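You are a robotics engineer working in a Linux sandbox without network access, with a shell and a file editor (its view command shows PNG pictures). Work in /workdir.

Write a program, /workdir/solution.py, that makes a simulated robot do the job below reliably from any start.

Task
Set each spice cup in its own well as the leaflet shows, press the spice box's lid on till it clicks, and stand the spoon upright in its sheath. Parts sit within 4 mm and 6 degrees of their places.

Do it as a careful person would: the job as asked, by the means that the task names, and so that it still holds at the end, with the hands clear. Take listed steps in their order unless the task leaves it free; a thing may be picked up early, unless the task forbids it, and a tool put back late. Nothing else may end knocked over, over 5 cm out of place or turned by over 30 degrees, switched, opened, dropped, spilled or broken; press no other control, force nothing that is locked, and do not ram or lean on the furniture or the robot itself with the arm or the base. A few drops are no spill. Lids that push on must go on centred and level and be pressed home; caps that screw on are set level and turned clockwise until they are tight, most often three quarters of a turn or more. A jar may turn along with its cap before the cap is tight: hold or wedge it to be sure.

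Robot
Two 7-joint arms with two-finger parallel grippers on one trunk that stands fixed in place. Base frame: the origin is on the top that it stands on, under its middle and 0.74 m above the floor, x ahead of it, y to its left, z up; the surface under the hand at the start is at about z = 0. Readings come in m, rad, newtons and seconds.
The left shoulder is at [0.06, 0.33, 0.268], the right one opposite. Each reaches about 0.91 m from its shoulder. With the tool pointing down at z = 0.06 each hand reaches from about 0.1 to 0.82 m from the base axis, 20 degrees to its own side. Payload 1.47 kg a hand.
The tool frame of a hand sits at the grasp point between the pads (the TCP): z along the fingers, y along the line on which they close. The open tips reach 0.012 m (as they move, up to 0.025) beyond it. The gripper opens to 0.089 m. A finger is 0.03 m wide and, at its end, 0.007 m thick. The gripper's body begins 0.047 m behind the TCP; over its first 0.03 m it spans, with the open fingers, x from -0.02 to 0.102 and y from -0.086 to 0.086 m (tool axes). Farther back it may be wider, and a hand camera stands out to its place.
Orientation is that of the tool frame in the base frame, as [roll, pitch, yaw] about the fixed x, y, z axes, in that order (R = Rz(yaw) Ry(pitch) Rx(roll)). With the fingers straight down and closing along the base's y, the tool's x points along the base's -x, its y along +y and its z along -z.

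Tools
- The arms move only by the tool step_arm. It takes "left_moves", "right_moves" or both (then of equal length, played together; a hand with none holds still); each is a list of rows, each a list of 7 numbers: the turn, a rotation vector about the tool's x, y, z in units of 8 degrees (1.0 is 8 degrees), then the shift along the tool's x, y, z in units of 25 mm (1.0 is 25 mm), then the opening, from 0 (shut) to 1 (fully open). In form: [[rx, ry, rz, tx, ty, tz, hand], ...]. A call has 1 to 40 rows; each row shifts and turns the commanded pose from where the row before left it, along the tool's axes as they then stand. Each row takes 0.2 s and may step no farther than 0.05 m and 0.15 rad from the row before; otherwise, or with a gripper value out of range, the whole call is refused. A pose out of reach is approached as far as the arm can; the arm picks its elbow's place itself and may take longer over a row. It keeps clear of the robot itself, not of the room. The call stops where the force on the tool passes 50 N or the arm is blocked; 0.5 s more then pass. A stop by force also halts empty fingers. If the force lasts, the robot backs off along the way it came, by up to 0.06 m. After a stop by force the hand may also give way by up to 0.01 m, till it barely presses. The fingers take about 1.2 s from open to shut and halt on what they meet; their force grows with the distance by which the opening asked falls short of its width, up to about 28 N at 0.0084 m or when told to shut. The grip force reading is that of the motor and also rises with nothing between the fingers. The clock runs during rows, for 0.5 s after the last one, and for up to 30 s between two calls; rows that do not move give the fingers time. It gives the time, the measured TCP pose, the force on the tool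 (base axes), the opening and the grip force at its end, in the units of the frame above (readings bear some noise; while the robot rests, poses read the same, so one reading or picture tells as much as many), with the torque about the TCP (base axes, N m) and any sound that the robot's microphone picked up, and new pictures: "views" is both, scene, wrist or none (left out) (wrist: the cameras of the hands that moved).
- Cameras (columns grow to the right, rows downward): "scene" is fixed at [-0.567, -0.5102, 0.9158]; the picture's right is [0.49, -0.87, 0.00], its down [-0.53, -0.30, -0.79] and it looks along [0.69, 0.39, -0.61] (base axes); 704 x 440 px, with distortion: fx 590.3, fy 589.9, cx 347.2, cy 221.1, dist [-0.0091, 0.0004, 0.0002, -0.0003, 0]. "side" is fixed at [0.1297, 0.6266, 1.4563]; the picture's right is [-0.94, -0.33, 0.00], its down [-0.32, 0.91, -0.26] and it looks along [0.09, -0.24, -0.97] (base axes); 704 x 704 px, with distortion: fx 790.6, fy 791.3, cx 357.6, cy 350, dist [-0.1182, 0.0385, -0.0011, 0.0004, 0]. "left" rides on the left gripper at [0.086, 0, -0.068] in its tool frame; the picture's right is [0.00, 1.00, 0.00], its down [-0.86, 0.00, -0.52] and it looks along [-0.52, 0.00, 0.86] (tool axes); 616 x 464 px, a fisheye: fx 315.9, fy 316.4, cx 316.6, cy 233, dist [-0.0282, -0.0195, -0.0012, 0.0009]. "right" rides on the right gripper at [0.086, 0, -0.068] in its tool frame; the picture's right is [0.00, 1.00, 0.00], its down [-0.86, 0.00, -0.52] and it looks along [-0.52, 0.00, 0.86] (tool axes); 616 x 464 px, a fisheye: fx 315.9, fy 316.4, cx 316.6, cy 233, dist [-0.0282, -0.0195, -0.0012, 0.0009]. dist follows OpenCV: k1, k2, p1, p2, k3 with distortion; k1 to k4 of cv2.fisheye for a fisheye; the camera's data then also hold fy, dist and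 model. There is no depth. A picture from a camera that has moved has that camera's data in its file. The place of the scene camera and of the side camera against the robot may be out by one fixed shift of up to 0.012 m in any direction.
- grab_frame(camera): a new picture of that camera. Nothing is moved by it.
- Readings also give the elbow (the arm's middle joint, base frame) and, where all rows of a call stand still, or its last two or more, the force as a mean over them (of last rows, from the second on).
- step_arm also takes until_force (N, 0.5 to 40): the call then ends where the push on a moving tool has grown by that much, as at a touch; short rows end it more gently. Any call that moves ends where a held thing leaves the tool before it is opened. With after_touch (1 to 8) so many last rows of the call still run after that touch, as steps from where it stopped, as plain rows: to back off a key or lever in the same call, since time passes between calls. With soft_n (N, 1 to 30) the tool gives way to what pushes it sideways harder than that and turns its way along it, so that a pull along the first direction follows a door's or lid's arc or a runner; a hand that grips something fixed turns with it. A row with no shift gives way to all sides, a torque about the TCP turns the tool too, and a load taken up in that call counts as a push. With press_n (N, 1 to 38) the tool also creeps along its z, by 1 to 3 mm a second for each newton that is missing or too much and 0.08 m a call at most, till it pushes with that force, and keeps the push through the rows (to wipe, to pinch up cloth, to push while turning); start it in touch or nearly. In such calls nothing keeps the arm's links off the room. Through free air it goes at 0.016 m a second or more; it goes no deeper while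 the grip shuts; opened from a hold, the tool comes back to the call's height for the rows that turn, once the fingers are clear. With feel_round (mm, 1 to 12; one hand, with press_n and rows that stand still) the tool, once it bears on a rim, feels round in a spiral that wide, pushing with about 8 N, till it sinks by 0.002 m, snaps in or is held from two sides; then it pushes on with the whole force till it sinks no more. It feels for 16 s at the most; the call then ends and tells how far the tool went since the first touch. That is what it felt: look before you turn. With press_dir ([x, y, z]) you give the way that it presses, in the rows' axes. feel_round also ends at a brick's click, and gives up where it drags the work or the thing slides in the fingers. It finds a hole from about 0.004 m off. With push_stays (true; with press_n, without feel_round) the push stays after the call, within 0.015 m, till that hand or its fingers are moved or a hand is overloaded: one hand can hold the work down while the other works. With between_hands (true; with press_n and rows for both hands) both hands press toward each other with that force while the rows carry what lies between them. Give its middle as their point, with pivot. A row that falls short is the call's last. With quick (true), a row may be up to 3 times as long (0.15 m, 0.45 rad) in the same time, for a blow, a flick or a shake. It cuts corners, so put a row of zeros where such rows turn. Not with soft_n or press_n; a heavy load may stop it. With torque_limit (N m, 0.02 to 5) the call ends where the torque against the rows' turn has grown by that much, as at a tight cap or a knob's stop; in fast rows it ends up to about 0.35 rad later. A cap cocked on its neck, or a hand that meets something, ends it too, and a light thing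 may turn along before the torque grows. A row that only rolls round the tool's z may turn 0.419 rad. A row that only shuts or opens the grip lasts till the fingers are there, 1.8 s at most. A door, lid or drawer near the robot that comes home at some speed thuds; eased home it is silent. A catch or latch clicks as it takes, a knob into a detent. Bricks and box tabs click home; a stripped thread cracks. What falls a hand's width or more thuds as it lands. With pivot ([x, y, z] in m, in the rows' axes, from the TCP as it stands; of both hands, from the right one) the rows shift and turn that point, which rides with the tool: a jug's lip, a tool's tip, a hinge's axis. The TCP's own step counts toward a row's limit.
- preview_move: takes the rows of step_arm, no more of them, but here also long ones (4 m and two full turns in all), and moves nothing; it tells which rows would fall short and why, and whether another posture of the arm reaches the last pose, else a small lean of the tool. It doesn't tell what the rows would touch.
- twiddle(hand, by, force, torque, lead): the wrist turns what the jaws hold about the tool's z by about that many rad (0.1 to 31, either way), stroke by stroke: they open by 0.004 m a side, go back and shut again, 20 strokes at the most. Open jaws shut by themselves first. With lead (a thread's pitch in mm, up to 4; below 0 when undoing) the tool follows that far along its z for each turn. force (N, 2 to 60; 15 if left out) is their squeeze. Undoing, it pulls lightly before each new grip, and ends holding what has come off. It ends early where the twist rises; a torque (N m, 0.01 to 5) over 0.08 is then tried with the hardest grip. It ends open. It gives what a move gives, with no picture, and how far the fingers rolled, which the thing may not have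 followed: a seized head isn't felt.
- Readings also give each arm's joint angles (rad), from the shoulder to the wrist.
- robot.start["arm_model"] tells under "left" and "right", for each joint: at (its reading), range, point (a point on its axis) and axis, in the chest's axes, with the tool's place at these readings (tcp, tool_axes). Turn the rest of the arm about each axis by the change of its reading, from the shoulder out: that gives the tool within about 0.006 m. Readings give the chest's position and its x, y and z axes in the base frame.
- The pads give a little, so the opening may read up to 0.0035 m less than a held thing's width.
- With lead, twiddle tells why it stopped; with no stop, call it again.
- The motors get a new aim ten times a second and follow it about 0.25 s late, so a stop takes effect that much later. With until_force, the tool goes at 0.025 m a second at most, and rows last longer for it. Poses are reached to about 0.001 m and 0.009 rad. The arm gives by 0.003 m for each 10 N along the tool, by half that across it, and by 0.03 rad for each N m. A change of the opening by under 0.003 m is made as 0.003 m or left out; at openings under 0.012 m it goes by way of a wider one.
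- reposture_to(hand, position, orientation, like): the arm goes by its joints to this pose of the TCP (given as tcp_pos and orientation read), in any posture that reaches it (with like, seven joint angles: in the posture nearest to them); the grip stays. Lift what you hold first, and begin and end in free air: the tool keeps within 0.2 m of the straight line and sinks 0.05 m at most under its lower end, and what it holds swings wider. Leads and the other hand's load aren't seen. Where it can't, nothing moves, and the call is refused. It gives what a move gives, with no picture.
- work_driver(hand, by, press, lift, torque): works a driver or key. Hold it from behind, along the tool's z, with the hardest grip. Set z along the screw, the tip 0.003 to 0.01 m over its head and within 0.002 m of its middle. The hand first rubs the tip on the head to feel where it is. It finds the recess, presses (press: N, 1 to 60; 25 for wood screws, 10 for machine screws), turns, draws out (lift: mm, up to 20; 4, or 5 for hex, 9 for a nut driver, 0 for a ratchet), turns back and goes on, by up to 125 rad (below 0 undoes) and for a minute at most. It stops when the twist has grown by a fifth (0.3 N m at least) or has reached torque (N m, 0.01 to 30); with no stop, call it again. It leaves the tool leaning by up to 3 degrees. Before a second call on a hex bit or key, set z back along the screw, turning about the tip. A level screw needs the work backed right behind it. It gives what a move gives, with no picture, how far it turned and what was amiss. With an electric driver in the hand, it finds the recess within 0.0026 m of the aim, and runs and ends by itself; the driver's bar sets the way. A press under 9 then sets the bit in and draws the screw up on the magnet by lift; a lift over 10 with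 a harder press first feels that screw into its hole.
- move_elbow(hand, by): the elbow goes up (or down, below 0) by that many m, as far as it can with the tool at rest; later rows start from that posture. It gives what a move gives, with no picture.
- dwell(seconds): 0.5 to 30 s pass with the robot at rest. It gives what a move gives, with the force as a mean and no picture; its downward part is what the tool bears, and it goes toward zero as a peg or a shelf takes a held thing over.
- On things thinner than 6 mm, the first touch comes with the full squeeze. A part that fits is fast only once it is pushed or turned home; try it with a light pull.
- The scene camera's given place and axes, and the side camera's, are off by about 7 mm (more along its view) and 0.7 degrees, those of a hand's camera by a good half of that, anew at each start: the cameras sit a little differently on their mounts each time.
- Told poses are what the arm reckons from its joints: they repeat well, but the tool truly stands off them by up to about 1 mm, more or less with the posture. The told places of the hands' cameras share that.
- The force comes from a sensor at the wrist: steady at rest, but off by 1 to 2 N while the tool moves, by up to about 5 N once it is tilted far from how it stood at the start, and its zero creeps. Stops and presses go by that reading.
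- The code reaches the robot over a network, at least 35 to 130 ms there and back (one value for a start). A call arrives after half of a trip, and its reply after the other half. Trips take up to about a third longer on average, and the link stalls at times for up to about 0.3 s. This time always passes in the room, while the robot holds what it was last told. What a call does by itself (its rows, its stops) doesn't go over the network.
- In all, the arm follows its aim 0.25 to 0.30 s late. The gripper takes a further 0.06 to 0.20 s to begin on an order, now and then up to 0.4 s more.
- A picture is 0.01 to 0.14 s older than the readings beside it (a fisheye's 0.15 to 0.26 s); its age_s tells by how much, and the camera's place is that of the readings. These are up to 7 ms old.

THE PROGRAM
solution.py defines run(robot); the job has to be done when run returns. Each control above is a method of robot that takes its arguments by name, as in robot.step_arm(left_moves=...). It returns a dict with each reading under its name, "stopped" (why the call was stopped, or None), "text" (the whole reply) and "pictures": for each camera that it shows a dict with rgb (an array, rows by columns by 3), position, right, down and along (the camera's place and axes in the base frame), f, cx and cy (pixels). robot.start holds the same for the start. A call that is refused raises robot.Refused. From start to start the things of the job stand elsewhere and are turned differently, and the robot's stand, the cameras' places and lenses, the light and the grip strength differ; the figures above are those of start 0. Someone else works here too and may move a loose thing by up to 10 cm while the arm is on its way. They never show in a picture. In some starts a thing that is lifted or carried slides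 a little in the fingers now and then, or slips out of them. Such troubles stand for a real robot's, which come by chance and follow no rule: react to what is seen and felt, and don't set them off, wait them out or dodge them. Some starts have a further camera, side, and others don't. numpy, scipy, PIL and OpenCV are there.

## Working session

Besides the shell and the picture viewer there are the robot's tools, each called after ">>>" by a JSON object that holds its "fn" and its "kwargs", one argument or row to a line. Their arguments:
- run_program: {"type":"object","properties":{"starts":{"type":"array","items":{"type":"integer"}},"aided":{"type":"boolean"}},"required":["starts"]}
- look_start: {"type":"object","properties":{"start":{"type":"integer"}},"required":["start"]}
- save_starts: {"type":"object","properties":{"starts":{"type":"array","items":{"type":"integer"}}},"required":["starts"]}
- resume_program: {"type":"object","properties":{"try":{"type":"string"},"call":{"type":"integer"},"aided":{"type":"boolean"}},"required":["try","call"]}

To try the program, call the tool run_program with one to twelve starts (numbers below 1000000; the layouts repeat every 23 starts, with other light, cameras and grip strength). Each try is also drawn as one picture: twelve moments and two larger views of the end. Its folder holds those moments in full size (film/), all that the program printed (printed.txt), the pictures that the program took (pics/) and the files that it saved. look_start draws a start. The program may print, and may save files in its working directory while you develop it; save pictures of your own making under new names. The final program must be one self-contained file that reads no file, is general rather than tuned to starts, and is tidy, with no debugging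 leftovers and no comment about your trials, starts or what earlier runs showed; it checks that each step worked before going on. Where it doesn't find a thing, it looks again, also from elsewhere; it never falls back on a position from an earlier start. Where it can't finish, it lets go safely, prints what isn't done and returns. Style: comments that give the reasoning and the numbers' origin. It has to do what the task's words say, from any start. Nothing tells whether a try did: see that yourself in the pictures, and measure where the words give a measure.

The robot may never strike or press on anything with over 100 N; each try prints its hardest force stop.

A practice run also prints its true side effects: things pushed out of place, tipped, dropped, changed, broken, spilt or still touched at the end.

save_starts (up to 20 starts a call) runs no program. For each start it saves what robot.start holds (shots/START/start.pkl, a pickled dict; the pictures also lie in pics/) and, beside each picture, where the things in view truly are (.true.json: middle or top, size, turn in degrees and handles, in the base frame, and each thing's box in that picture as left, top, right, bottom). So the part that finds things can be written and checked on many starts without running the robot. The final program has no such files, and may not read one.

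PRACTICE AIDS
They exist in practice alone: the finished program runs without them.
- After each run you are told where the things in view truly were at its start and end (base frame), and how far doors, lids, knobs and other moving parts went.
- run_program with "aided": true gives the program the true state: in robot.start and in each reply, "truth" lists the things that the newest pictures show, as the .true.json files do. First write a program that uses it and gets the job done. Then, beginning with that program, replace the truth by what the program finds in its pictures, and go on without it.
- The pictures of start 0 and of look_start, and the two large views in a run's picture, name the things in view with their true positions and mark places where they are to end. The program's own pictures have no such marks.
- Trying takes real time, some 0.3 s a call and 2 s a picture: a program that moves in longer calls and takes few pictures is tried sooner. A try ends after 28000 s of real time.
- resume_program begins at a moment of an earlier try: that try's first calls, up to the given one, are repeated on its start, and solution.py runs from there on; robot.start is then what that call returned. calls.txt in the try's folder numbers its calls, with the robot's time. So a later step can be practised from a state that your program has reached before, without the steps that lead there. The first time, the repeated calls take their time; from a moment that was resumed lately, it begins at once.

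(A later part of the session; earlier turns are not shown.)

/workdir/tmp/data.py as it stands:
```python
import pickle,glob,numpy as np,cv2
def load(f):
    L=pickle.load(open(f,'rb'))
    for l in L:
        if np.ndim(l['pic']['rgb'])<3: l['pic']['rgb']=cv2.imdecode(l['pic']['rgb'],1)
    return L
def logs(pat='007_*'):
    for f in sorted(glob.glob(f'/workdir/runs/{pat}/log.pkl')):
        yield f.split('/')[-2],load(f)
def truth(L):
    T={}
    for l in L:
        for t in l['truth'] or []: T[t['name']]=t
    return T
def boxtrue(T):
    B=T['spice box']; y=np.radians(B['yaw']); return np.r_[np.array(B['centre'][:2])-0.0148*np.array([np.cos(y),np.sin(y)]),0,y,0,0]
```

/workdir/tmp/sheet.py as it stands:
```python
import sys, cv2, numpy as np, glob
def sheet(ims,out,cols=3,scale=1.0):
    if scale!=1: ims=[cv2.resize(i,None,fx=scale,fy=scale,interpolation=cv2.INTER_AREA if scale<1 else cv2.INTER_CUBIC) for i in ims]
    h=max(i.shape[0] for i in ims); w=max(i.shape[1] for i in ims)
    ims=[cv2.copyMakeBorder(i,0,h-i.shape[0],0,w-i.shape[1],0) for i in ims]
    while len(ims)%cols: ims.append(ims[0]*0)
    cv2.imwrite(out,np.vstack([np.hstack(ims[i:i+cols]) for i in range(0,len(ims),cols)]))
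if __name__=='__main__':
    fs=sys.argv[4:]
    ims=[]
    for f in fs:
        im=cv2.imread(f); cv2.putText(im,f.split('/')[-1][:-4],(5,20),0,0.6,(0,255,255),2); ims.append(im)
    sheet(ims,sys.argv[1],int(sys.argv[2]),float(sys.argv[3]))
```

```bash
cd /workdir && cat src/f_job.py
```

```text
# ------------------------------------------------------------------------------------- the job

# Poses (heading in degrees, reach, lean in degrees) from which each camera, 0.33 m up, sees its
# side of the table. They keep the right hand off the wall and both off the robot's mast.
SURVEY = {"right": [(50, 0.42, -16), (80, 0.33, -8)],
          "left": [(30, 0.28, 0), (30, 0.48, -16), (-5, 0.5, -16), (-40, 0.4, -16), (-65, 0.28, 0)]}
SECOND_SURVEY = {"right": [(35, 0.26, 0), (60, 0.26, 8), (80, 0.26, 0)],
                 "left": [(85, 0.28, 0), (50, 0.42, -8), (10, 0.6, -16), (-15, 0.3, 0),
                          (-50, 0.36, 8)]}
CUP_RELEASE = 0.0555  # frees the cup by 1.7 mm a side; the next cup is only 12 mm from it
# Between two cups the fingers fit only if they stand out toward the rim, where the gap widens.
# The cup is then held this far from the middle of the pads, which are 30 mm wide.
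ASIDE = 0.0075
UPRIGHT_ENOUGH = 4 * DEG  # of the 6 degrees allowed; the rest is for the error of the measure
TRIES = 6


class Job:
    def __init__(self, robot):
        self.arms = [Arm(robot, "right"), Arm(robot, "left")]
        self.arm = self.arms[-1]  # the one at work; the other is parked
        self.table = Table()
        self.failed_grasps = []

    def use(self, arm):
        if arm is not self.arm:
            self.arm.park()
            self.arm = arm
        return arm

    def arm_for(self, place):
        return self.use(min(self.arms, key=lambda arm: distance(arm.shoulder, place)))

    # Looking.

    def sweep(self, survey):
        views = []
        for arm in self.arms:
            self.use(arm).park()
            arm.opening = FULL_OPENING
            for heading, reach, lean in survey[arm.name]:
                arm.go(arm.at(heading * DEG, reach, 0.33, 0, lean * DEG), 0.04)
                views.append(arm.look())
        return views

    def look_down(self, place, z, twist=0.0):
        """A picture from over a place; the camera's tilt puts it a little behind the TCP."""
        arm = self.arm
        arm.go(arm.over(place[:2] + 0.015 * unit(arm.heading(place) + twist), z, twist), 0.04)
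        return arm.look()

    def prepare(self):
        """Find the box, calibrate each hand's camera on it, and find the other parts."""
        for arm in self.arms:
            arm.rise(REST[arm.name][2])
            arm.park()
        views = []
        for survey in (SURVEY, SECOND_SURVEY):
            views += self.sweep(survey)
            if fit := best_fit(filter(None, map(spot_box, views)), 0):
                break
        else:
            raise Setback("the box is not found")
        self.table.box = fit.x
        for arm in reversed(self.arms):
            views += self.calibrate(self.use(arm))
        self.table.note(views)

    def calibrate(self, arm):
        """Views from two heights and three sides tell the mount's errors from the box's place."""
        for _ in range(3):
            box = self.table.box[:2]
            views = [self.look_down(box - back * unit(arm.heading(box)), z, twist * DEG)
                     for back, z, twist in ((0, 0.3, 0), (0, 0.16, 0), (0.07, 0.17, 80),
                                            (0.07, 0.17, -80))]
            latest = next(filter(None, map(spot_box, reversed(views))), None)
            self.table.box = latest.x if latest else self.table.box
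            fit = fit_box(views, self.table.box, calibrate=True)
            # The box may have been moved between the views; then they do not all agree.
            if fit.quality > 0.72:
                self.table.box, arm.mount[:] = fit.x[:6], fit.x[6:]
                return views
        raise Setback(f"the {arm.name} camera cannot be calibrated on the box")

    def hidden(self, view):
        return self.arm.hold.bodies(view) if self.arm.hold else []

    def find_box(self):
        """Look for the box from higher up, where the view takes in the 10 cm it may have gone."""
        print("MOVED box?")
        arm, table = self.arm, self.table
        arm.rise(0.22)
        for twist in (0, 70, -70, 140):
            view = self.look_down(table.box, 0.25, twist * DEG)
            if table.spot_box(view, self.hidden(view)):
                return
        raise Setback("the box is not found")

    def search(self, name):
        """Look for a loose part round its last known place, then all over the table."""
        last = self.table.loose.get(name)
        if last is not None:
            self.arm_for(last).rise()
            for twist in (0, 60, -60):
                if name in self.table.note([self.look_down(last, 0.28, twist * DEG)], [name]):
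                    return
        for survey in (SECOND_SURVEY, SURVEY):
            if name in self.table.note(self.sweep(survey), [name]):
                return
        raise Setback(f"the {name} is not found")

    # Taking and setting down.

    def plan_grasp(self, foot, holds):
        """Go near a part and choose, of the (cost, hold, yaw) offered, one with room and in reach."""
        arm = self.arm
        heading, options = arm.heading(foot), []
        for cost, hold, yaw in holds:
            pose = hold.pose(foot, yaw)
            # With the wrist nearer than this to the base, the elbow swings far out behind.
            wrist = distance(backed(pose, HAND[0]), arm.shoulder) - HAND[1] * np.cos(pose.lean)
            if wrist > 0.14 and abs(wrap(yaw - heading)) < TWISTS[-1] + DEG:
                points = np.vstack([hand_points(backed(pose, by), hold.part.opening)
                                    for by in (0, 0.11)])
                cost += self.table.crowding(points, hold.name) + 0.05 * wrap(yaw - heading) ** 2
                cost += 0.2 * sum(distance(pose, bad) < 0.02 and abs(wrap(yaw - bad.yaw)) < 0.5
                                  for bad in self.failed_grasps)
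                options.append((cost, hold, pose))
        arm.rise()
        arm.go(arm.over(foot, TRAVEL_Z), 0.04)
        arm.square_up()
        for cost, hold, pose in sorted(options, key=lambda option: option[0])[:30]:
            turned = arm.over(foot, TRAVEL_Z, wrap(pose.yaw - heading))
            if arm.reaches([*arm.path(turned, 0.1), backed(pose, 0.11), pose]):
                print("grasp", round(cost, 2), round(wrap(pose.yaw - heading) / DEG), round(pose.lean / DEG), hold.x[0])
                arm.opening = hold.part.opening
                if abs(wrap(pose.yaw - heading)) > 45 * DEG:
                    arm.go(turned)
                arm.go(backed(pose, 0.11))
                return hold, pose.yaw
        raise Setback("no grasp is within reach")

    def close_in(self, name, holds):
        """Hover over a part, ready for one of holds(place), till it is seen where it is aimed at."""
        table = self.table
        for _ in range(3):
            if name not in table.loose:
                self.search(name)
            aim = table.loose[name]
            self.arm_for(aim)
            hold, yaw = self.plan_grasp(aim, holds(aim))
            if name not in table.note([self.arm.look()], [name]):
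                self.search(name)
            elif distance(table.loose[name], aim) < 0.012:
                return hold, yaw
            print("MOVED", name)
        raise Setback(f"the {name} does not stay in its place")

    def take(self, hold, foot, yaw):
        """From a hover: look once more from just over the part, go down round it and grip it."""
        arm, part, name = self.arm, hold.part, hold.name
        self.failed_grasps.append(hold.pose(foot, yaw))
        arm.go(backed(hold.pose(foot, yaw), part.height - part.grip + 0.015), 0.015)
        fit = (fit_spoon_in_stand if part is SPOON else part.fit)(arm.look(), foot,
                                                                  [0.003, 0.003, 0, 0, 0, 0])
        print("pre", name, ((fit.x - foot)[:2] * 1e3).round(1), round(fit.quality, 2))
        if fit.quality < 0.55 or distance(fit.x, foot) > 0.005:
            raise Setback(f"the {name} is not where it was")
        if arm.feel(hold.pose(fit.x, yaw)) > 0.004:
            raise Setback(f"a finger met something at the {name}")
        if abs(arm.grip(0.0) - part.width) > 0.004:
            arm.grip(part.opening)
            raise Setback(f"the fingers missed the {name}")
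        hold.close_on(fit.x, arm.look())
        self.failed_grasps.pop()
        arm.hold = hold
        self.table.lift(name)

    def carry(self, spot, yaw):
        """Lift the held part just clear of what lies on the way and bring it over the spot."""
        arm, hold = self.arm, self.arm.hold
        way = [arm.foot, *arm.path(hold.pose(upright(spot), yaw))]
        height = self.table.clear_height([each[:2] for each in way], max(hold.part.radius, 0.04))
        if arm.foot[2] < height:
            arm.lift(height - arm.foot[2])
        arm.go(hold.pose(upright(spot, height), yaw), 0.02)

    def bring_to_box(self, target, height, choose_yaw):
        """Bring the held part's foot to that height over target(box); returns the hand's yaw."""
        arm, hold, table = self.arm, self.arm.hold, self.table
        for _ in range(3):
            yaw = choose_yaw()
            self.carry(target(table.box), yaw)
            for _ in range(2):  # the second look is from nearer, and sees any late slide
                view = arm.look()
                hold.measure(view)
                if not table.confirm_box(view, self.hidden(view)):
                    break
                arm.go(hold.pose(upright(target(table.box), height), yaw), 0.008)
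            else:
                return yaw
            self.find_box()
        raise Setback("the box does not stay in its place")

    def lower(self, spot, height, yaw):
        """Set the held part's foot down at that height; returns how much higher it came to rest."""
        arm = self.arm
        arm.feel(arm.hold.pose(upright(spot, height - 0.005), yaw), 3.0)
        print("high", round((arm.foot[2] - height) * 1e3, 1))
        return arm.foot[2] - height

    def let_go(self, opening):
        arm = self.arm
        part, arm.hold = arm.hold.part, None
        arm.grip(opening)
        arm.go(backed(arm.pose, part.height - part.grip + 0.012), 0.006)

    def set_aside(self):
        """Stand the held cup or lid on a free part of the table, or the spoon back in its stand."""
        arm, hold, table = self.arm, self.arm.hold, self.table
        if hold.part is SPOON:
            spot = upright(table.loose["stand"], FLOOR)
        else:
            spot = upright(table.free_spot(arm, hold.part.radius, arm.pose))
        yaw = arm.heading(spot) + arm.polar(arm.pose)[3]
        self.carry(spot, yaw)
        with suppress(Unseen):  # the touch will then have to do
            hold.measure(arm.look())
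        arm.go(hold.pose(upright(spot, 0.035), yaw), 0.01)
        self.lower(spot, spot[2], yaw)
        table.set_down(hold.name, spot)
        self.let_go(hold.part.opening)

    # The leaflet's steps.

    def plan_seat(self, hold, well):
        """The cost and the yaw that leave the fingers room in the box and the hand outside it."""
        table = self.table
        foot = upright(well_centre(table.box, well), FLOOR)
        heading = self.arm.heading(foot)

        def cost(twist):
            pose = hold.pose(foot, heading + twist)
            points = hand_points(pose, CUP_RELEASE)
            return (max(0.0, 1 - table.finger_room(pose, CUP_RELEASE) / 0.004)
                    + table.crowding(points[points[:, 2] > 0.06]) + 0.04 * twist ** 2)

        return min((cost(twist), heading + twist) for twist in TWISTS)

    def cup_holds(self, name, foot):
        """Near the arm's base the hand has to lean out, which it can do toward its camera only."""
        aside = min((0.0, ASIDE, -ASIDE), key=lambda aside: (
            self.plan_seat(Hold(name, CUP, aside), WELLS[name])[0] + 0.15 * (aside != 0)))
        heading = self.arm.heading(foot)
        for twist in TWISTS[::3]:
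            yield 0.0, Hold(name, CUP, aside), heading + twist
            for lean in np.arange(5, 36, 5) * DEG if np.cos(twist) > 0.3 else []:
                yield 0.3 + 0.5 * lean, Hold(name, CUP, lean=lean), heading + twist

    def seat_cup(self, name):
        table, well = self.table, WELLS[name]
        if name not in table.seated:
            for _ in range(3):
                hold, yaw = self.close_in(name, lambda foot: self.cup_holds(name, foot))
                self.take(hold, table.loose[name], yaw)
                if abs(hold.x[5]) < UPRIGHT_ENOUGH:
                    break
                self.set_aside()  # a leaning hand has no room in the box, so it takes the cup anew
            else:
                raise Setback(f"the {name} cannot be taken upright")
            yaw = self.bring_to_box(lambda box: well_centre(box, well), WELL_TOP + 0.008,
                                    lambda: self.plan_seat(hold, well)[1])
            # A cup that misses its well stands 18 mm too high. One that is up to 11 mm short is
            # well inside it, with a finger's step on the next cup, and slides down when let go.
            if not -0.003 < self.lower(well_centre(table.box, well), FLOOR, yaw) < 0.012:
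                raise Setback(f"the {name} did not go down into its well")
            table.seated.append(name)
            self.let_go(CUP_RELEASE)
        self.check_cup(name)

    def check_cup(self, name):
        arm, table = self.arm, self.table
        arm.rise(0.14)
        for again in (False, True):
            if again:
                self.find_box()
            place = upright(well_centre(table.box, WELLS[name]), FLOOR)
            view = self.look_down(place, 0.16) if again else arm.look()
            fit = fit_cup(view, place, [0.002, 0.002, 0, 0, 0, 0])
            print("cup", name, ((fit.x - place)[:2] * 1e3).round(1), round(fit.quality, 2))
            if fit.quality > 0.57 and distance(fit.x, place) < 0.004:  # an empty well gives 0.5
                return
        table.seated.remove(name)
        table.loose[name] = upright(place)
        raise Setback(f"the {name} is not seen in its well")

    def yaw_over_box(self):
        """For the lid, which may go on at any turn."""
        arm, table = self.arm, self.table
        foot, heading = upright(table.box, LID_REST), arm.heading(table.box)

        def cost(twist):
            points = hand_points(arm.hold.pose(foot, heading + twist), LID.opening)
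            return table.crowding(points[points[:, 2] > 0.08]) + 0.05 * twist ** 2

        return heading + min(TWISTS, key=cost)

    def put_lid_on(self):
        table = self.table
        hold, yaw = self.close_in("lid", lambda foot: (
            (0.0, Hold("lid", LID), self.arm.heading(foot) + twist) for twist in TWISTS[::3]))
        self.take(hold, table.loose["lid"], yaw)
        yaw = self.bring_to_box(lambda box: box, LID_REST + 0.018, self.yaw_over_box)
        # A lid that rides on the rim instead of going round it stands 7 mm too high.
        if abs(self.lower(table.box, LID_REST, yaw)) > 0.004:
            raise Setback("the lid did not go down round the rim")
        table.closed = True
        self.let_go(LID.opening)

    def press_lid(self):
        arm, table = self.arm, self.table
        arm.rise(0.15)
        view = arm.look()
        rest = upright(table.box, LID_REST)
        fit = fit_lid(view, rest, [0.003] * 3 + [0, 0.03, 0.03])
        print("lid", ((fit.x - rest) * 1e3).round(1), fit.quality)
        arm.grip(0.0)
        top = Pose(*fit.x[:2], LID_REST + KNOB_TOP + tip_reach(0), arm.pose.yaw)
        arm.go(top._replace(z=top.z + 0.008), 0.015)
        for force in (20, 30, 40):
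            arm.feel(top._replace(z=top.z - 0.02), force)
            heard = arm.reply.get("heard")
            print("press", force, heard, arm.read("force"), arm.pose.z - top.z, arm.reply["stopped"])
            arm.go(top._replace(z=top.z + 0.008), 0.008)
            if heard:
                break
        else:
            raise Setback("the lid did not click")
        arm.opening = FULL_OPENING
        arm.rise()
        table.confirm_box(arm.look())

    def spoon_holds(self, foot):
        """The pads take the bowl by its faces, from either side; the leaflet has it edgewise."""
        arm, box = self.arm, self.table.box
        for turn in (0.0, np.pi):
            twist = wrap(box[3] - turn - arm.heading(sheath_centre(box)))
            yield 0.05 * twist ** 2, Hold("spoon", SPOON, turn=turn), foot[3] - turn

    def stand_spoon(self):
        table = self.table
        if "spoon" not in table.loose:
            self.search("spoon")
        arm = self.arm_for(table.loose["spoon"])
        arm.rise()
        arm.opening = SPOON.opening
        views = [self.look_down(table.loose["spoon"], TRAVEL_Z, twist * DEG) for twist in (45, -45)]
        if "spoon" not in table.note(views[-1:], ["spoon"]):
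            self.search("spoon")
            raise Setback("the spoon is not where it was")
        fit = fit_stand(views, table.loose["spoon"])
        print("stand", fit.x, fit.quality)
        if fit.quality < 0.85:
            raise Setback("the spoon is not where it was")
        table.loose["spoon"] = fit.x
        foot = upright(fit.x, FLOOR, fit.x[3])
        hold, yaw = self.plan_grasp(foot, self.spoon_holds(foot))
        self.take(hold, foot, yaw)

        def choose_yaw():
            heading = arm.heading(sheath_centre(table.box))
            return heading + np.clip(wrap(table.box[3] - hold.x[3] - heading), *TWISTS[[0, -1]])

        yaw = self.bring_to_box(sheath_centre, SHEATH_TOP + 0.012, choose_yaw)
        if abs(self.lower(sheath_centre(table.box), FLOOR, yaw)) > 0.004:
            raise Setback("the spoon did not go down into its sheath")
        self.let_go(0.03)
        arm.rise()
        sheath = sheath_centre(table.box)
        for aside in (50, -50):
            twist = wrap(table.box[3] + (180 + aside) * DEG - arm.heading(sheath))
            self.look_down(sheath, TRAVEL_Z, np.clip(twist, *TWISTS[[0, -1]]))

    def persist(self, step):
        """Try a step till it works, each time with an empty hand."""
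        for tries_left in reversed(range(TRIES)):
            try:
                if self.arm.hold:
                    self.set_aside()
                return step()
            except Setback as setback:
                print(f"Setback: {setback}.")
                if isinstance(setback, Slip):
                    self.table.set_down(setback.name, setback.place)
                    self.arm.grip(FULL_OPENING)
                if not tries_left:
                    raise


def run(robot):
    job = Job(robot)
    steps = [("finding the parts", job.prepare),
             *((f"setting the {name} in its well", partial(job.seat_cup, name)) for name in WELLS),
             ("putting the lid on", job.put_lid_on), ("pressing the lid home", job.press_lid),
             ("standing the spoon in its sheath", job.stand_spoon)]
    try:
        while steps:
            job.persist(steps[0][1])
            steps.pop(0)
    except Setback:
        print("Not done:", "; ".join(name for name, _ in steps))
        with suppress(Setback):
            if job.arm.hold:
                job.set_aside()
    with suppress(Setback):
        job.arm.park()
```

```bash
cd /workdir && ls runs | tail -30; cat tmp/dev.py; cat tmp/lib.py; cat tmp/judge.py; cat tmp/show.py; python tmp/judge.py 016
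```

```text
012_start0
012_start24
012_start25
012_start3
013_start24
013_start25
013_start3
013_start4
014_start25
014_start5
014_start6
014_start7
015_start10
015_start11
015_start12
015_start13
015_start8
015_start9
016_start14
016_start15
016_start16
016_start17
016_start18
016_start19
016_start20
016_start21
016_start22
016_start26
016_start27
016_start28

# ---- development harness (not part of the final program)
import zlib as _zlib, base64 as _b64, pickle as _pickle, builtins as _b, traceback as _tb, sys as _sys, time as _time
_run = run
_STATE = None
def run(robot):
    global print
    out = open('out.txt', 'w'); log = []; calls = [0]; notes = []; last = {}
    def P(*a):
        _b.print(f'[{calls[0]}]', *a, file=out, flush=True)
        if str(a[0]).startswith(('Setback', 'Not', 'MOVED')): notes.append(f'[{calls[0]}] ' + ' '.join(map(str, a))[:90])
    print = P
    def stack():
        f = _sys._getframe(2); names = []
        while f and f.f_code.co_name != 'run':
            if f.f_code.co_name not in ('persist', 'snapped', 'step', '<listcomp>', '<lambda>'): names.append(f.f_code.co_name)
            f = f.f_back
        return '/'.join(names[::-1])
    class Spy:
        start = robot.start; Refused = robot.Refused
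        def __getattr__(self, name):
            def call(**k):
                r = getattr(robot, name)(**k); calls[0] += 1; tag = stack()
                if name != 'preview_move':
                    h = k.get('hand') or ('left' if 'left_moves' in k else 'right')
                    _b.print(f"[{calls[0]}]    {tag} {h[0]} t={r['time']} p={r[h+'_tcp_pos']} w={r[h+'_grip_width']} F={r[h+'_force']} J={np.round(r[h+'_joint angles'],1).tolist()}",
                             r['stopped'] or '', r.get('heard') or '', file=out, flush=True)
                elif 'short' in r['text']: _b.print(f'[{calls[0]}]    preview', r['text'][:150], file=out)
                for cam, pic in r['pictures'].items():
                    log.append(dict(tag=tag, call=calls[0], cam=cam, pic=pic, state={a: v for a, v in r.items() if a not in ('pictures', 'truth')}, truth=r.get('truth')))
                return r
            return call
    _persist = Job.persist; index = [0]; snaps = {}
    state = _pickle.loads(_zlib.decompress(_b64.b64decode(_STATE))) if _STATE else None
    def persist(job, step):
        index[0] += 1
        if state and index[0] < state['index']: return
        if state and index[0] == state['index']:
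            job.table.__dict__.update(state['table']); job.arm = job.arms[state['arm']]; calls[0] = state['call']
            for a, m in zip(job.arms, state['mounts']): a.mount[:] = m; a.opening = float(a.read('grip_width'))
        def snapped():
            snaps[calls[0]] = _zlib.compress(_pickle.dumps(dict(index=index[0], call=calls[0], table=job.table.__dict__, arm=job.arms.index(job.arm), mounts=[a.mount for a in job.arms])))
            P('STEP', index[0]); return step()
        return _persist(job, snapped)
    Job.persist = persist
    t0 = _time.process_time()
    try: _run(Spy())
    except BaseException: P('Not done: crash'); _tb.print_exc(file=out); notes.append(_tb.format_exc()[-200:])
    for l in log: l['pic'] = dict(l['pic'], rgb=cv2.imencode('.png', np.asarray(l['pic']['rgb']))[1])
    _pickle.dump(log, open('log.pkl', 'wb')); _pickle.dump(snaps, open('snaps.pkl', 'wb'))
    _b.print(f'cpu {_time.process_time()-t0:.0f}', '; '.join(notes[:6]))
import sys,pickle,glob,numpy as np,cv2
from data import *
from sheet import sheet
np.set_printoptions(precision=4,suppress=True,linewidth=200)
for f in sorted(glob.glob('/workdir/src/[a-z]_*.py')): exec(compile(open(f).read(),f,'exec'))
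def mkview(l,mount):
    h=l['cam']; s=l['state']
    return View(l['pic'],mount,np.array(s[h+'_tcp_pos']),Rotation.from_euler('xyz',s[h+'_orientation']).as_matrix(),s[h+'_grip_width'])
def draw(v,edges,placed=None,scale=2,im=None,col=(0,0,255)):
    if im is None: im=cv2.resize(np.ascontiguousarray(v.picture['rgb'][:,:,::-1]),None,fx=scale,fy=scale,interpolation=cv2.INTER_CUBIC)
    for e in edges:
        p=e.points if hasattr(e,'points') else e
        for u in v.project(put(p,*placed) if placed else p): cv2.circle(im,tuple(np.round((u+0.5)*scale-0.5).astype(int)),1,col,-1)
    return im
def runlog(pat):
    L=load(glob.glob(f'/workdir/runs/{pat}*/log.pkl')[0]); M={}
    for h in ('left','right'):
        C=[l for l in L if ('calibrate' in l['tag'] or l['tag']=='box') and l['cam']==h][-4:]; m=told(C[0])
        V=[mkview(l,m) for l in C]; b=next(filter(None,map(spot_box,V[::-1]))).x
        f=fit_box(V,b,calibrate=True); M[h]=f.x[6:]; M[h+'box']=f.x[:6]
    return {l.get('call',i):l for i,l in enumerate(L)},M
def tplace(l,name):
    t=[t for t in l['truth'] if t['name'].startswith(name)]
    if not t: return None
    t=t[0]
    if name=='spice box': return boxtrue({name:t})
    return np.r_[t['centre'][:2],t['foot_top_z'][0],t['yaw']*DEG,0,0]

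def told(l):
    h=l['cam']; s=l['state']; A=Rotation.from_euler('xyz',s[h+'_orientation']).as_matrix(); p=l['pic']
    return np.r_[(p['position']-s[h+'_tcp_pos'])@A, Rotation.from_matrix(A.T@np.array([p['right'],p['down'],p['along']]).T).as_rotvec()]
import sys,re
from data import *
np.set_printoptions(precision=1,suppress=True,linewidth=200)
W={"salt":None,"chilli":1,"turmeric":0,"mustard seed":3,"cardamom":2,"cumin":5,"coriander":4}
u=lambda a:np.array([np.cos(a),np.sin(a)])
for pat in sys.argv[1:]:
  for f in sorted(glob.glob(f'/workdir/runs/{pat}*/log.pkl')):
    L=pickle.load(open(f,'rb')); T=truth(L)
    if not T: continue
    b=boxtrue(T); d=lambda t,p:np.linalg.norm(np.array(t['centre'][:2])-p)*1e3
    cups=[(d(T[n+' cup'],b[:2]+(0 if w is None else .064*u(b[3]+w*np.pi/3))),T[n+' cup']['tilt'],T[n+' cup']['foot_top_z'][0]) for n,w in W.items()]
    l=T['spice box lid']; s=T['spice spoon']
    print(f.split('/')[-2],'cups',np.max(cups,0)*[1,1,1e3],'lid',round(d(l,b[:2]),1),l['tilt'],l['foot_top_z'][0],'spoon',round(d(s,b[:2]+.121*u(b[3])),1),s['tilt'],s['foot_top_z'][0],round((s['yaw']-np.degrees(b[3])+180)%360-180))
import sys,cv2
from data import *
from sheet import sheet
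# show.py RUN cols scale call... (a-b for ranges)
L=load(glob.glob(f'/workdir/runs/{sys.argv[1]}*/log.pkl')[0]); want=[[int(x) for x in a.split('-')] for a in sys.argv[4:]]
ims=[]
for l in L:
    if any(w[0]<=l['call']<=w[-1] for w in want):
        im=l['pic']['rgb'][:,:,::-1].copy(); cv2.putText(im,f"{l['call']} {'/'.join(l['tag'].split('/')[-3:-1])}",(5,25),0,0.8,(0,255,255),2); ims.append(im)
sheet(ims,'/workdir/tmp/a.png',int(sys.argv[2]),float(sys.argv[3]))
016_start14 cups [1.1 0.  4. ] lid 0.2 0 0.022 spoon 0.7 0 0.004 0
016_start15 cups [1.4 0.  4. ] lid 0.5 0 0.022 spoon 1.3 0 0.004 0
016_start16 cups [1.6 0.  4. ] lid 0.7 0 0.022 spoon 2.1 0 0.004 0
016_start17 cups [0.7 0.  4. ] lid 0.2 0 0.022 spoon 0.2 0 0.004 0
016_start18 cups [370.6   0.    4. ] lid 244.8 0 0.0 spoon 436.0 0 0.004 -116
016_start19 cups [1.8 0.  4. ] lid 0.4 0 0.022 spoon 1.3 0 0.004 0
016_start20 cups [1.5 0.  4. ] lid 0.8 0 0.022 spoon 0.4 1 0.004 -1
016_start21 cups [349.8  88.    4. ] lid 230.9 0 0.0 spoon 399.5 0 0.004 66
016_start22 cups [1.5 0.  4. ] lid 0.6 0 0.022 spoon 0.7 0 0.004 0
016_start26 cups [1.9 0.  4. ] lid 0.5 0 0.022 spoon 1.9 1 0.004 0
016_start27 cups [2. 0. 4.] lid 0.6 0 0.022 spoon 1.2 1 0.004 0
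016_start28 cups [1.3 0.  4. ] lid 0.1 0 0.022 spoon 1.4 1 0.004 0
```

```bash
cd /workdir && cat runs/016_start18/out.txt | cut -c1-200 | tail -90
```

```text
[133] grasp 0.17 -105 0 -0.0075
[134]    seat_cup/close_in/plan_grasp/go r t=265.4 p=[0.1395, -0.0372, 0.1697] w=0.0697 F=[0.7, -0.8, 0.0] J=[0.9, -0.6, 0.4, 2.7, 0.2, 1.0, 1.6]  
[135]    seat_cup/close_in/plan_grasp/go r t=266.4 p=[0.1116, -0.041, 0.1569] w=0.0697 F=[0.9, -0.8, 0.1] J=[1.0, -0.6, 0.4, 2.7, 0.3, 1.0, 1.6]  
[136]    seat_cup/close_in/look r t=267.2 p=[0.1119, -0.041, 0.157] w=0.0697 F=[0.9, -0.7, 0.2] J=[1.0, -0.6, 0.4, 2.7, 0.3, 1.0, 1.6]  
[136] MOVED turmeric
[137]    seat_cup/close_in/plan_grasp/rise/go r t=268.4 p=[0.1118, -0.0409, 0.1702] w=0.0697 F=[0.8, -0.5, -0.1] J=[1.0, -0.6, 0.4, 2.7, 0.3, 1.0, 1.6]  
[138]    seat_cup/close_in/plan_grasp/rise/go r t=269.2 p=[0.14, -0.0407, 0.1698] w=0.0697 F=[0.9, -0.5, -0.1] J=[0.9, -0.6, 0.4, 2.7, 0.2, 1.0, 1.6]  
[139]    seat_cup/close_in/plan_grasp/go r t=272.8 p=[0.1422, -0.0937, 0.1697] w=0.0697 F=[1.0, -0.6, 0.2] J=[1.3, -0.8, -0.0, 2.8, -0.0, 1.1, 0.0]  
[140] grasp 1.2 -105 0 -0.0075
[141]    seat_cup/close_in/plan_grasp/go r t=276.7 p=[0.1419, -0.0934, 0.1702] w=0.0697 F=[0.7, -0.4, 0.1] J=[0.9, -0.8, 0.4, 2.8, 0.3, 1.1, 1.6]  
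[142]    seat_cup/close_in/plan_grasp/go r t=277.9 p=[0.0769, -0.1037, 0.1564] w=0.0697 F=[0.7, -0.6, 0.0] J=[1.1, -0.9, 0.4, 2.9, 0.4, 1.1, 1.5]  
[143]    seat_cup/close_in/look r t=278.6 p=[0.0773, -0.1035, 0.1567] w=0.0697 F=[0.7, -0.7, 0.0] J=[1.1, -0.9, 0.4, 2.9, 0.4, 1.1, 1.5]  
[144]    seat_cup/take/go r t=280.8 p=[0.0763, -0.1024, 0.0795] w=0.0697 F=[0.9, -0.7, -0.3] J=[1.1, -0.7, 0.5, 3.0, 0.5, 0.8, 1.5]  
[145]    seat_cup/take/look r t=281.5 p=[0.0766, -0.1024, 0.0798] w=0.0697 F=[0.9, -0.5, 0.1] J=[1.1, -0.7, 0.5, 3.0, 0.5, 0.8, 1.5]  
[145] pre turmeric [-0.4  0.2] 0.98
[146]    seat_cup/take/feel r t=284.6 p=[0.0768, -0.103, 0.0458] w=0.0697 F=[0.8, -0.7, 0.0] J=[1.1, -0.5, 0.6, 3.1, 0.5, 0.6, 1.5]  
[147]    seat_cup/take/grip r t=286.5 p=[0.0768, -0.1031, 0.0459] w=0.0508 F=[0.9, -0.8, 0.5] J=[1.1, -0.5, 0.6, 3.1, 0.5, 0.6, 1.5]  
[148]    seat_cup/take/look r t=287.3 p=[0.0768, -0.1031, 0.0459] w=0.0508 F=[1.2, -0.7, 0.2] J=[1.1, -0.5, 0.6, 3.1, 0.5, 0.6, 1.5]  
[149]    seat_cup/bring_to_box/carry/lift/go r t=289.6 p=[0.0759, -0.1029, 0.1583] w=0.0508 F=[0.9, -0.7, -0.5] J=[1.1, -0.9, 0.4, 2.9, 0.4, 1.1, 1.5]  
[150]    seat_cup/bring_to_box/carry/go r t=294.4 p=[0.3664, 0.0548, 0.1577] w=0.0508 F=[1.0, -0.5, -0.7] J=[0.9, 0.2, 0.0, 2.1, -0.0, 0.9, -0.9]  
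[151]    seat_cup/bring_to_box/look r t=295.1 p=[0.366, 0.0548, 0.1577] w=0.0508 F=[0.9, -0.5, -0.7] J=[0.9, 0.2, 0.0, 2.1, -0.0, 0.9, -0.9]  
[151] box [-0.1 -0.6  0.   4.1  0.   0. ] 0.82 0.71
[152]    seat_cup/bring_to_box/go r t=298.0 p=[0.3659, 0.0552, 0.0764] w=0.0508 F=[1.1, -0.5, -0.7] J=[0.9, 0.3, -0.0, 2.1, 0.0, 0.7, -1.0]  
[153]    seat_cup/bring_to_box/look r t=298.8 p=[0.3659, 0.055, 0.0766] w=0.0508 F=[0.9, -0.6, -0.7] J=[0.9, 0.3, -0.0, 2.1, 0.0, 0.7, -1.0]  
[153] box [ 0.1  0.2  0.  -1.   0.   0. ] 0.94 0.45
[154]    seat_cup/bring_to_box/go r t=299.7 p=[0.3657, 0.054, 0.0756] w=0.0508 F=[0.5, -0.8, -1.0] J=[0.9, 0.3, -0.0, 2.1, 0.0, 0.7, -1.0]  
[155]    seat_cup/lower/feel r t=302.5 p=[0.3665, 0.0551, 0.05] w=0.0508 F=[0.9, -1.2, 0.1] J=[0.9, 0.3, -0.0, 2.2, 0.0, 0.6, -1.0] stopped in row 11 (right hand): the force on the tool changed by as 
[155] high 0.1
[156]    seat_cup/let_go/grip r t=303.5 p=[0.3665, 0.0552, 0.0499] w=0.056 F=[1.0, -0.6, -0.2] J=[0.9, 0.3, -0.0, 2.2, 0.0, 0.6, -1.0]  
[157]    seat_cup/let_go/go r t=305.3 p=[0.367, 0.0551, 0.0799] w=0.056 F=[0.9, -0.6, -0.1] J=[0.9, 0.3, -0.0, 2.1, 0.0, 0.7, -1.0]  
[158]    seat_cup/check_cup/rise/go r t=306.7 p=[0.3668, 0.0557, 0.1404] w=0.056 F=[1.0, -0.5, -0.1] J=[0.9, 0.2, -0.0, 2.1, 0.0, 0.9, -0.9]  
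[159]    seat_cup/check_cup/look r t=307.5 p=[0.3667, 0.0557, 0.1399] w=0.056 F=[1.0, -0.6, -0.2] J=[0.9, 0.2, -0.0, 2.1, 0.0, 0.9, -0.9]  
[159] cup turmeric [-0.1  1. ] 1.0
[159] STEP 5
[160]    seat_cup/close_in/plan_grasp/rise/go r t=308.7 p=[0.3667, 0.0555, 0.1699] w=0.056 F=[0.8, -0.7, 0.1] J=[0.9, 0.1, -0.0, 2.0, -0.0, 1.0, -0.9]  
[161]    seat_cup/close_in/plan_grasp/go r t=310.9 p=[0.1531, -0.0983, 0.1695] w=0.056 F=[1.2, -0.7, -0.2] J=[1.0, -0.8, 0.2, 2.8, 0.1, 1.1, -0.1]  
[162]    preview right hand would fall short: row 3 (row 3: the arm would meet the robot's body; short by 0.069 m and 0.0 rad; no clear posture reaches the last pose f
[163]    preview right hand would fall short: row 4, 5 (row 4: the arm would meet the robot's body; short by 0.01 m and 0.035 rad; no clear posture reaches the last po
[164] grasp 4.45 30 5 0.0
[165]    seat_cup/close_in/plan_grasp/go r t=313.5 p=[0.0373, -0.1123, 0.1589] w=0.07 F=[1.2, -0.6, -0.1] J=[1.5, -0.8, 0.2, 2.9, 0.2, 1.2, -0.6]  
[165] Setback: the right arm fell short.
[165] STEP 5
[166]    seat_cup/close_in/plan_grasp/rise/go r t=314.4 p=[0.0365, -0.112, 0.1704] w=0.07 F=[1.1, -0.4, -0.1] J=[1.5, -0.9, 0.2, 2.9, 0.2, 1.2, -0.6]  
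[167]    seat_cup/close_in/plan_grasp/rise/go r t=315.8 p=[0.1466, -0.0952, 0.17] w=0.07 F=[0.9, -0.4, 0.2] J=[1.1, -0.7, 0.1, 2.8, 0.1, 1.1, -0.5]  
[168]    seat_cup/close_in/plan_grasp/go r t=317.2 p=[0.1535, -0.098, 0.1702] w=0.07 F=[0.8, -0.9, 0.1] J=[1.0, -0.8, 0.2, 2.8, 0.1, 1.1, -0.1]  
[169]    preview right hand would fall short: row 3 (row 3: the arm would meet the robot's body; short by 0.069 m and 0.0 rad; no clear posture reaches the last pose f
[170]    preview right hand would fall short: row 4, 5 (row 4: the arm would meet the robot's body; short by 0.01 m and 0.035 rad; another posture of the arm reaches t
[171] grasp 4.45 30 5 0.0
[172]    seat_cup/close_in/plan_grasp/go r t=319.6 p=[0.035, -0.1135, 0.1586] w=0.07 F=[1.2, -0.4, -0.1] J=[1.5, -0.8, 0.2, 2.9, 0.2, 1.2, -0.6]  
[172] Setback: the right arm fell short.
[172] STEP 5
[173]    seat_cup/close_in/plan_grasp/rise/go r t=320.5 p=[0.0349, -0.1127, 0.1703] w=0.07 F=[1.0, -0.5, -0.1] J=[1.5, -0.9, 0.2, 2.9, 0.2, 1.2, -0.6]  
[174]    seat_cup/close_in/plan_grasp/rise/go r t=322.1 p=[0.1468, -0.0953, 0.1698] w=0.07 F=[1.1, -0.4, 0.0] J=[1.2, -0.7, 0.1, 2.8, 0.0, 1.1, -0.5]  
[175]    seat_cup/close_in/plan_grasp/go r t=323.5 p=[0.1526, -0.0976, 0.1696] w=0.07 F=[0.9, -0.7, 0.1] J=[1.0, -0.8, 0.2, 2.8, 0.1, 1.1, -0.1]  
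[176]    preview right hand would fall short: row 3 (row 3: the arm would meet the robot's body; short by 0.063 m and 0.0 rad; no clear posture reaches the last pose f
[177]    preview right hand would fall short: row 4, 5 (row 4: the arm would meet the robot's body; short by 0.007 m and 0.035 rad; another posture of the arm reaches 
[178] grasp 4.45 30 5 0.0
[179]    seat_cup/close_in/plan_grasp/go r t=326.0 p=[0.0326, -0.1149, 0.1587] w=0.07 F=[1.4, -0.6, -0.4] J=[1.5, -0.8, 0.2, 2.9, 0.2, 1.2, -0.6]  
[179] Setback: the right arm fell short.
[179] STEP 5
[180]    seat_cup/close_in/plan_grasp/rise/go r t=327.1 p=[0.0331, -0.1144, 0.1707] w=0.07 F=[1.5, -1.0, -0.2] J=[1.5, -0.9, 0.2, 2.9, 0.2, 1.2, -0.6]  
[181]    seat_cup/close_in/plan_grasp/rise/go r t=328.6 p=[0.1472, -0.0951, 0.17] w=0.07 F=[1.2, -0.4, -0.1] J=[1.2, -0.8, 0.1, 2.8, 0.0, 1.1, -0.5]  
[182]    seat_cup/close_in/plan_grasp/go r t=330.0 p=[0.1528, -0.0983, 0.1699] w=0.07 F=[1.2, -0.3, -0.1] J=[1.0, -0.8, 0.1, 2.8, 0.1, 1.1, -0.1]  
[183]    preview right hand would fall short: row 3 (row 3: the arm would meet the robot's body; short by 0.07 m and 0.0 rad; no clear posture reaches the last pose fr
[184]    preview right hand would fall short: row 4, 5 (row 4: the arm would meet the robot's body; short by 0.011 m and 0.052 rad; no clear posture reaches the last p
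[185] grasp 4.45 30 5 0.0
[186]    seat_cup/close_in/plan_grasp/go r t=332.6 p=[0.0395, -0.1111, 0.1589] w=0.07 F=[1.0, -0.4, -0.2] J=[1.5, -0.8, 0.2, 2.9, 0.1, 1.1, -0.5]  
[186] Setback: the right arm fell short.
[186] STEP 5
[187]    seat_cup/close_in/plan_grasp/rise/go r t=333.5 p=[0.0391, -0.1106, 0.1697] w=0.07 F=[1.1, -0.7, -0.3] J=[1.5, -0.8, 0.2, 2.9, 0.1, 1.2, -0.5]  
[188]    seat_cup/close_in/plan_grasp/rise/go r t=335.1 p=[0.146, -0.0955, 0.1714] w=0.07 F=[1.2, -0.5, -0.1] J=[1.2, -0.8, 0.1, 2.8, 0.0, 1.1, -0.4]  
[189]    seat_cup/close_in/plan_grasp/go r t=336.5 p=[0.1528, -0.0976, 0.1696] w=0.07 F=[0.8, -0.4, -0.5] J=[1.0, -0.8, 0.1, 2.8, 0.1, 1.1, -0.1]  
[190]    preview right hand would fall short: row 3 (row 3: the arm would meet the robot's body; short by 0.069 m and 0.0 rad; no clear posture reaches the last pose f
[191]    preview right hand would fall short: row 4, 5 (row 4: the arm would meet the robot's body; short by 0.011 m and 0.052 rad; no clear posture reaches the last p
[192] grasp 4.45 30 5 0.0
[193]    seat_cup/close_in/plan_grasp/go r t=338.8 p=[0.0376, -0.1125, 0.1582] w=0.07 F=[1.0, -0.3, -0.2] J=[1.5, -0.8, 0.2, 2.9, 0.1, 1.1, -0.5]  
[193] Setback: the right arm fell short.
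[193] STEP 5
[194]    seat_cup/close_in/plan_grasp/rise/go r t=339.8 p=[0.0373, -0.1117, 0.1698] w=0.07 F=[1.0, -0.4, -0.2] J=[1.5, -0.8, 0.2, 2.9, 0.1, 1.2, -0.5]  
[195]    seat_cup/close_in/plan_grasp/rise/go r t=341.1 p=[0.1461, -0.0958, 0.1694] w=0.07 F=[1.1, -0.1, 0.1] J=[1.2, -0.7, 0.0, 2.8, 0.0, 1.1, -0.5]  
[196]    seat_cup/close_in/plan_grasp/go r t=342.5 p=[0.1531, -0.0975, 0.1703] w=0.07 F=[1.0, -0.6, 0.1] J=[1.0, -0.8, 0.1, 2.8, 0.1, 1.1, -0.1]  
[197]    preview right hand would fall short: row 3 (row 3: the arm would meet the robot's body; short by 0.067 m and 0.0 rad; no clear posture reaches the last pose f
[198]    preview right hand would fall short: row 4, 5 (row 4: the arm would meet the robot's body; short by 0.008 m and 0.035 rad; another posture of the arm reaches 
[199] grasp 4.45 30 5 0.0
[200]    seat_cup/close_in/plan_grasp/go r t=345.1 p=[0.035, -0.1137, 0.1576] w=0.07 F=[1.2, -0.3, 0.0] J=[1.5, -0.8, 0.2, 2.9, 0.1, 1.1, -0.5]  
[200] Setback: the right arm fell short.
[200] Not done: setting the mustard seed in its well; setting the cardamom in its well; setting the cumin in its well; setting the coriander in its well; putting the lid on; pressing the lid home; sta
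[201]    park/rise/go r t=345.9 p=[0.0347, -0.1131, 0.1705] w=0.07 F=[1.2, -0.5, -0.1] J=[1.5, -0.8, 0.2, 2.9, 0.1, 1.2, -0.5]  
[202]    park/rise/go r t=347.5 p=[0.1469, -0.0964, 0.1702] w=0.07 F=[1.2, -0.2, 0.0] J=[1.2, -0.8, 0.0, 2.8, 0.0, 1.1, -0.5]  
[203]    park/go r t=350.4 p=[0.2955, -0.2192, 0.3405] w=0.07 F=[0.8, -0.4, 0.1] J=[0.6, -0.8, -0.1, 2.3, -0.1, 1.6, 0.1]  
```

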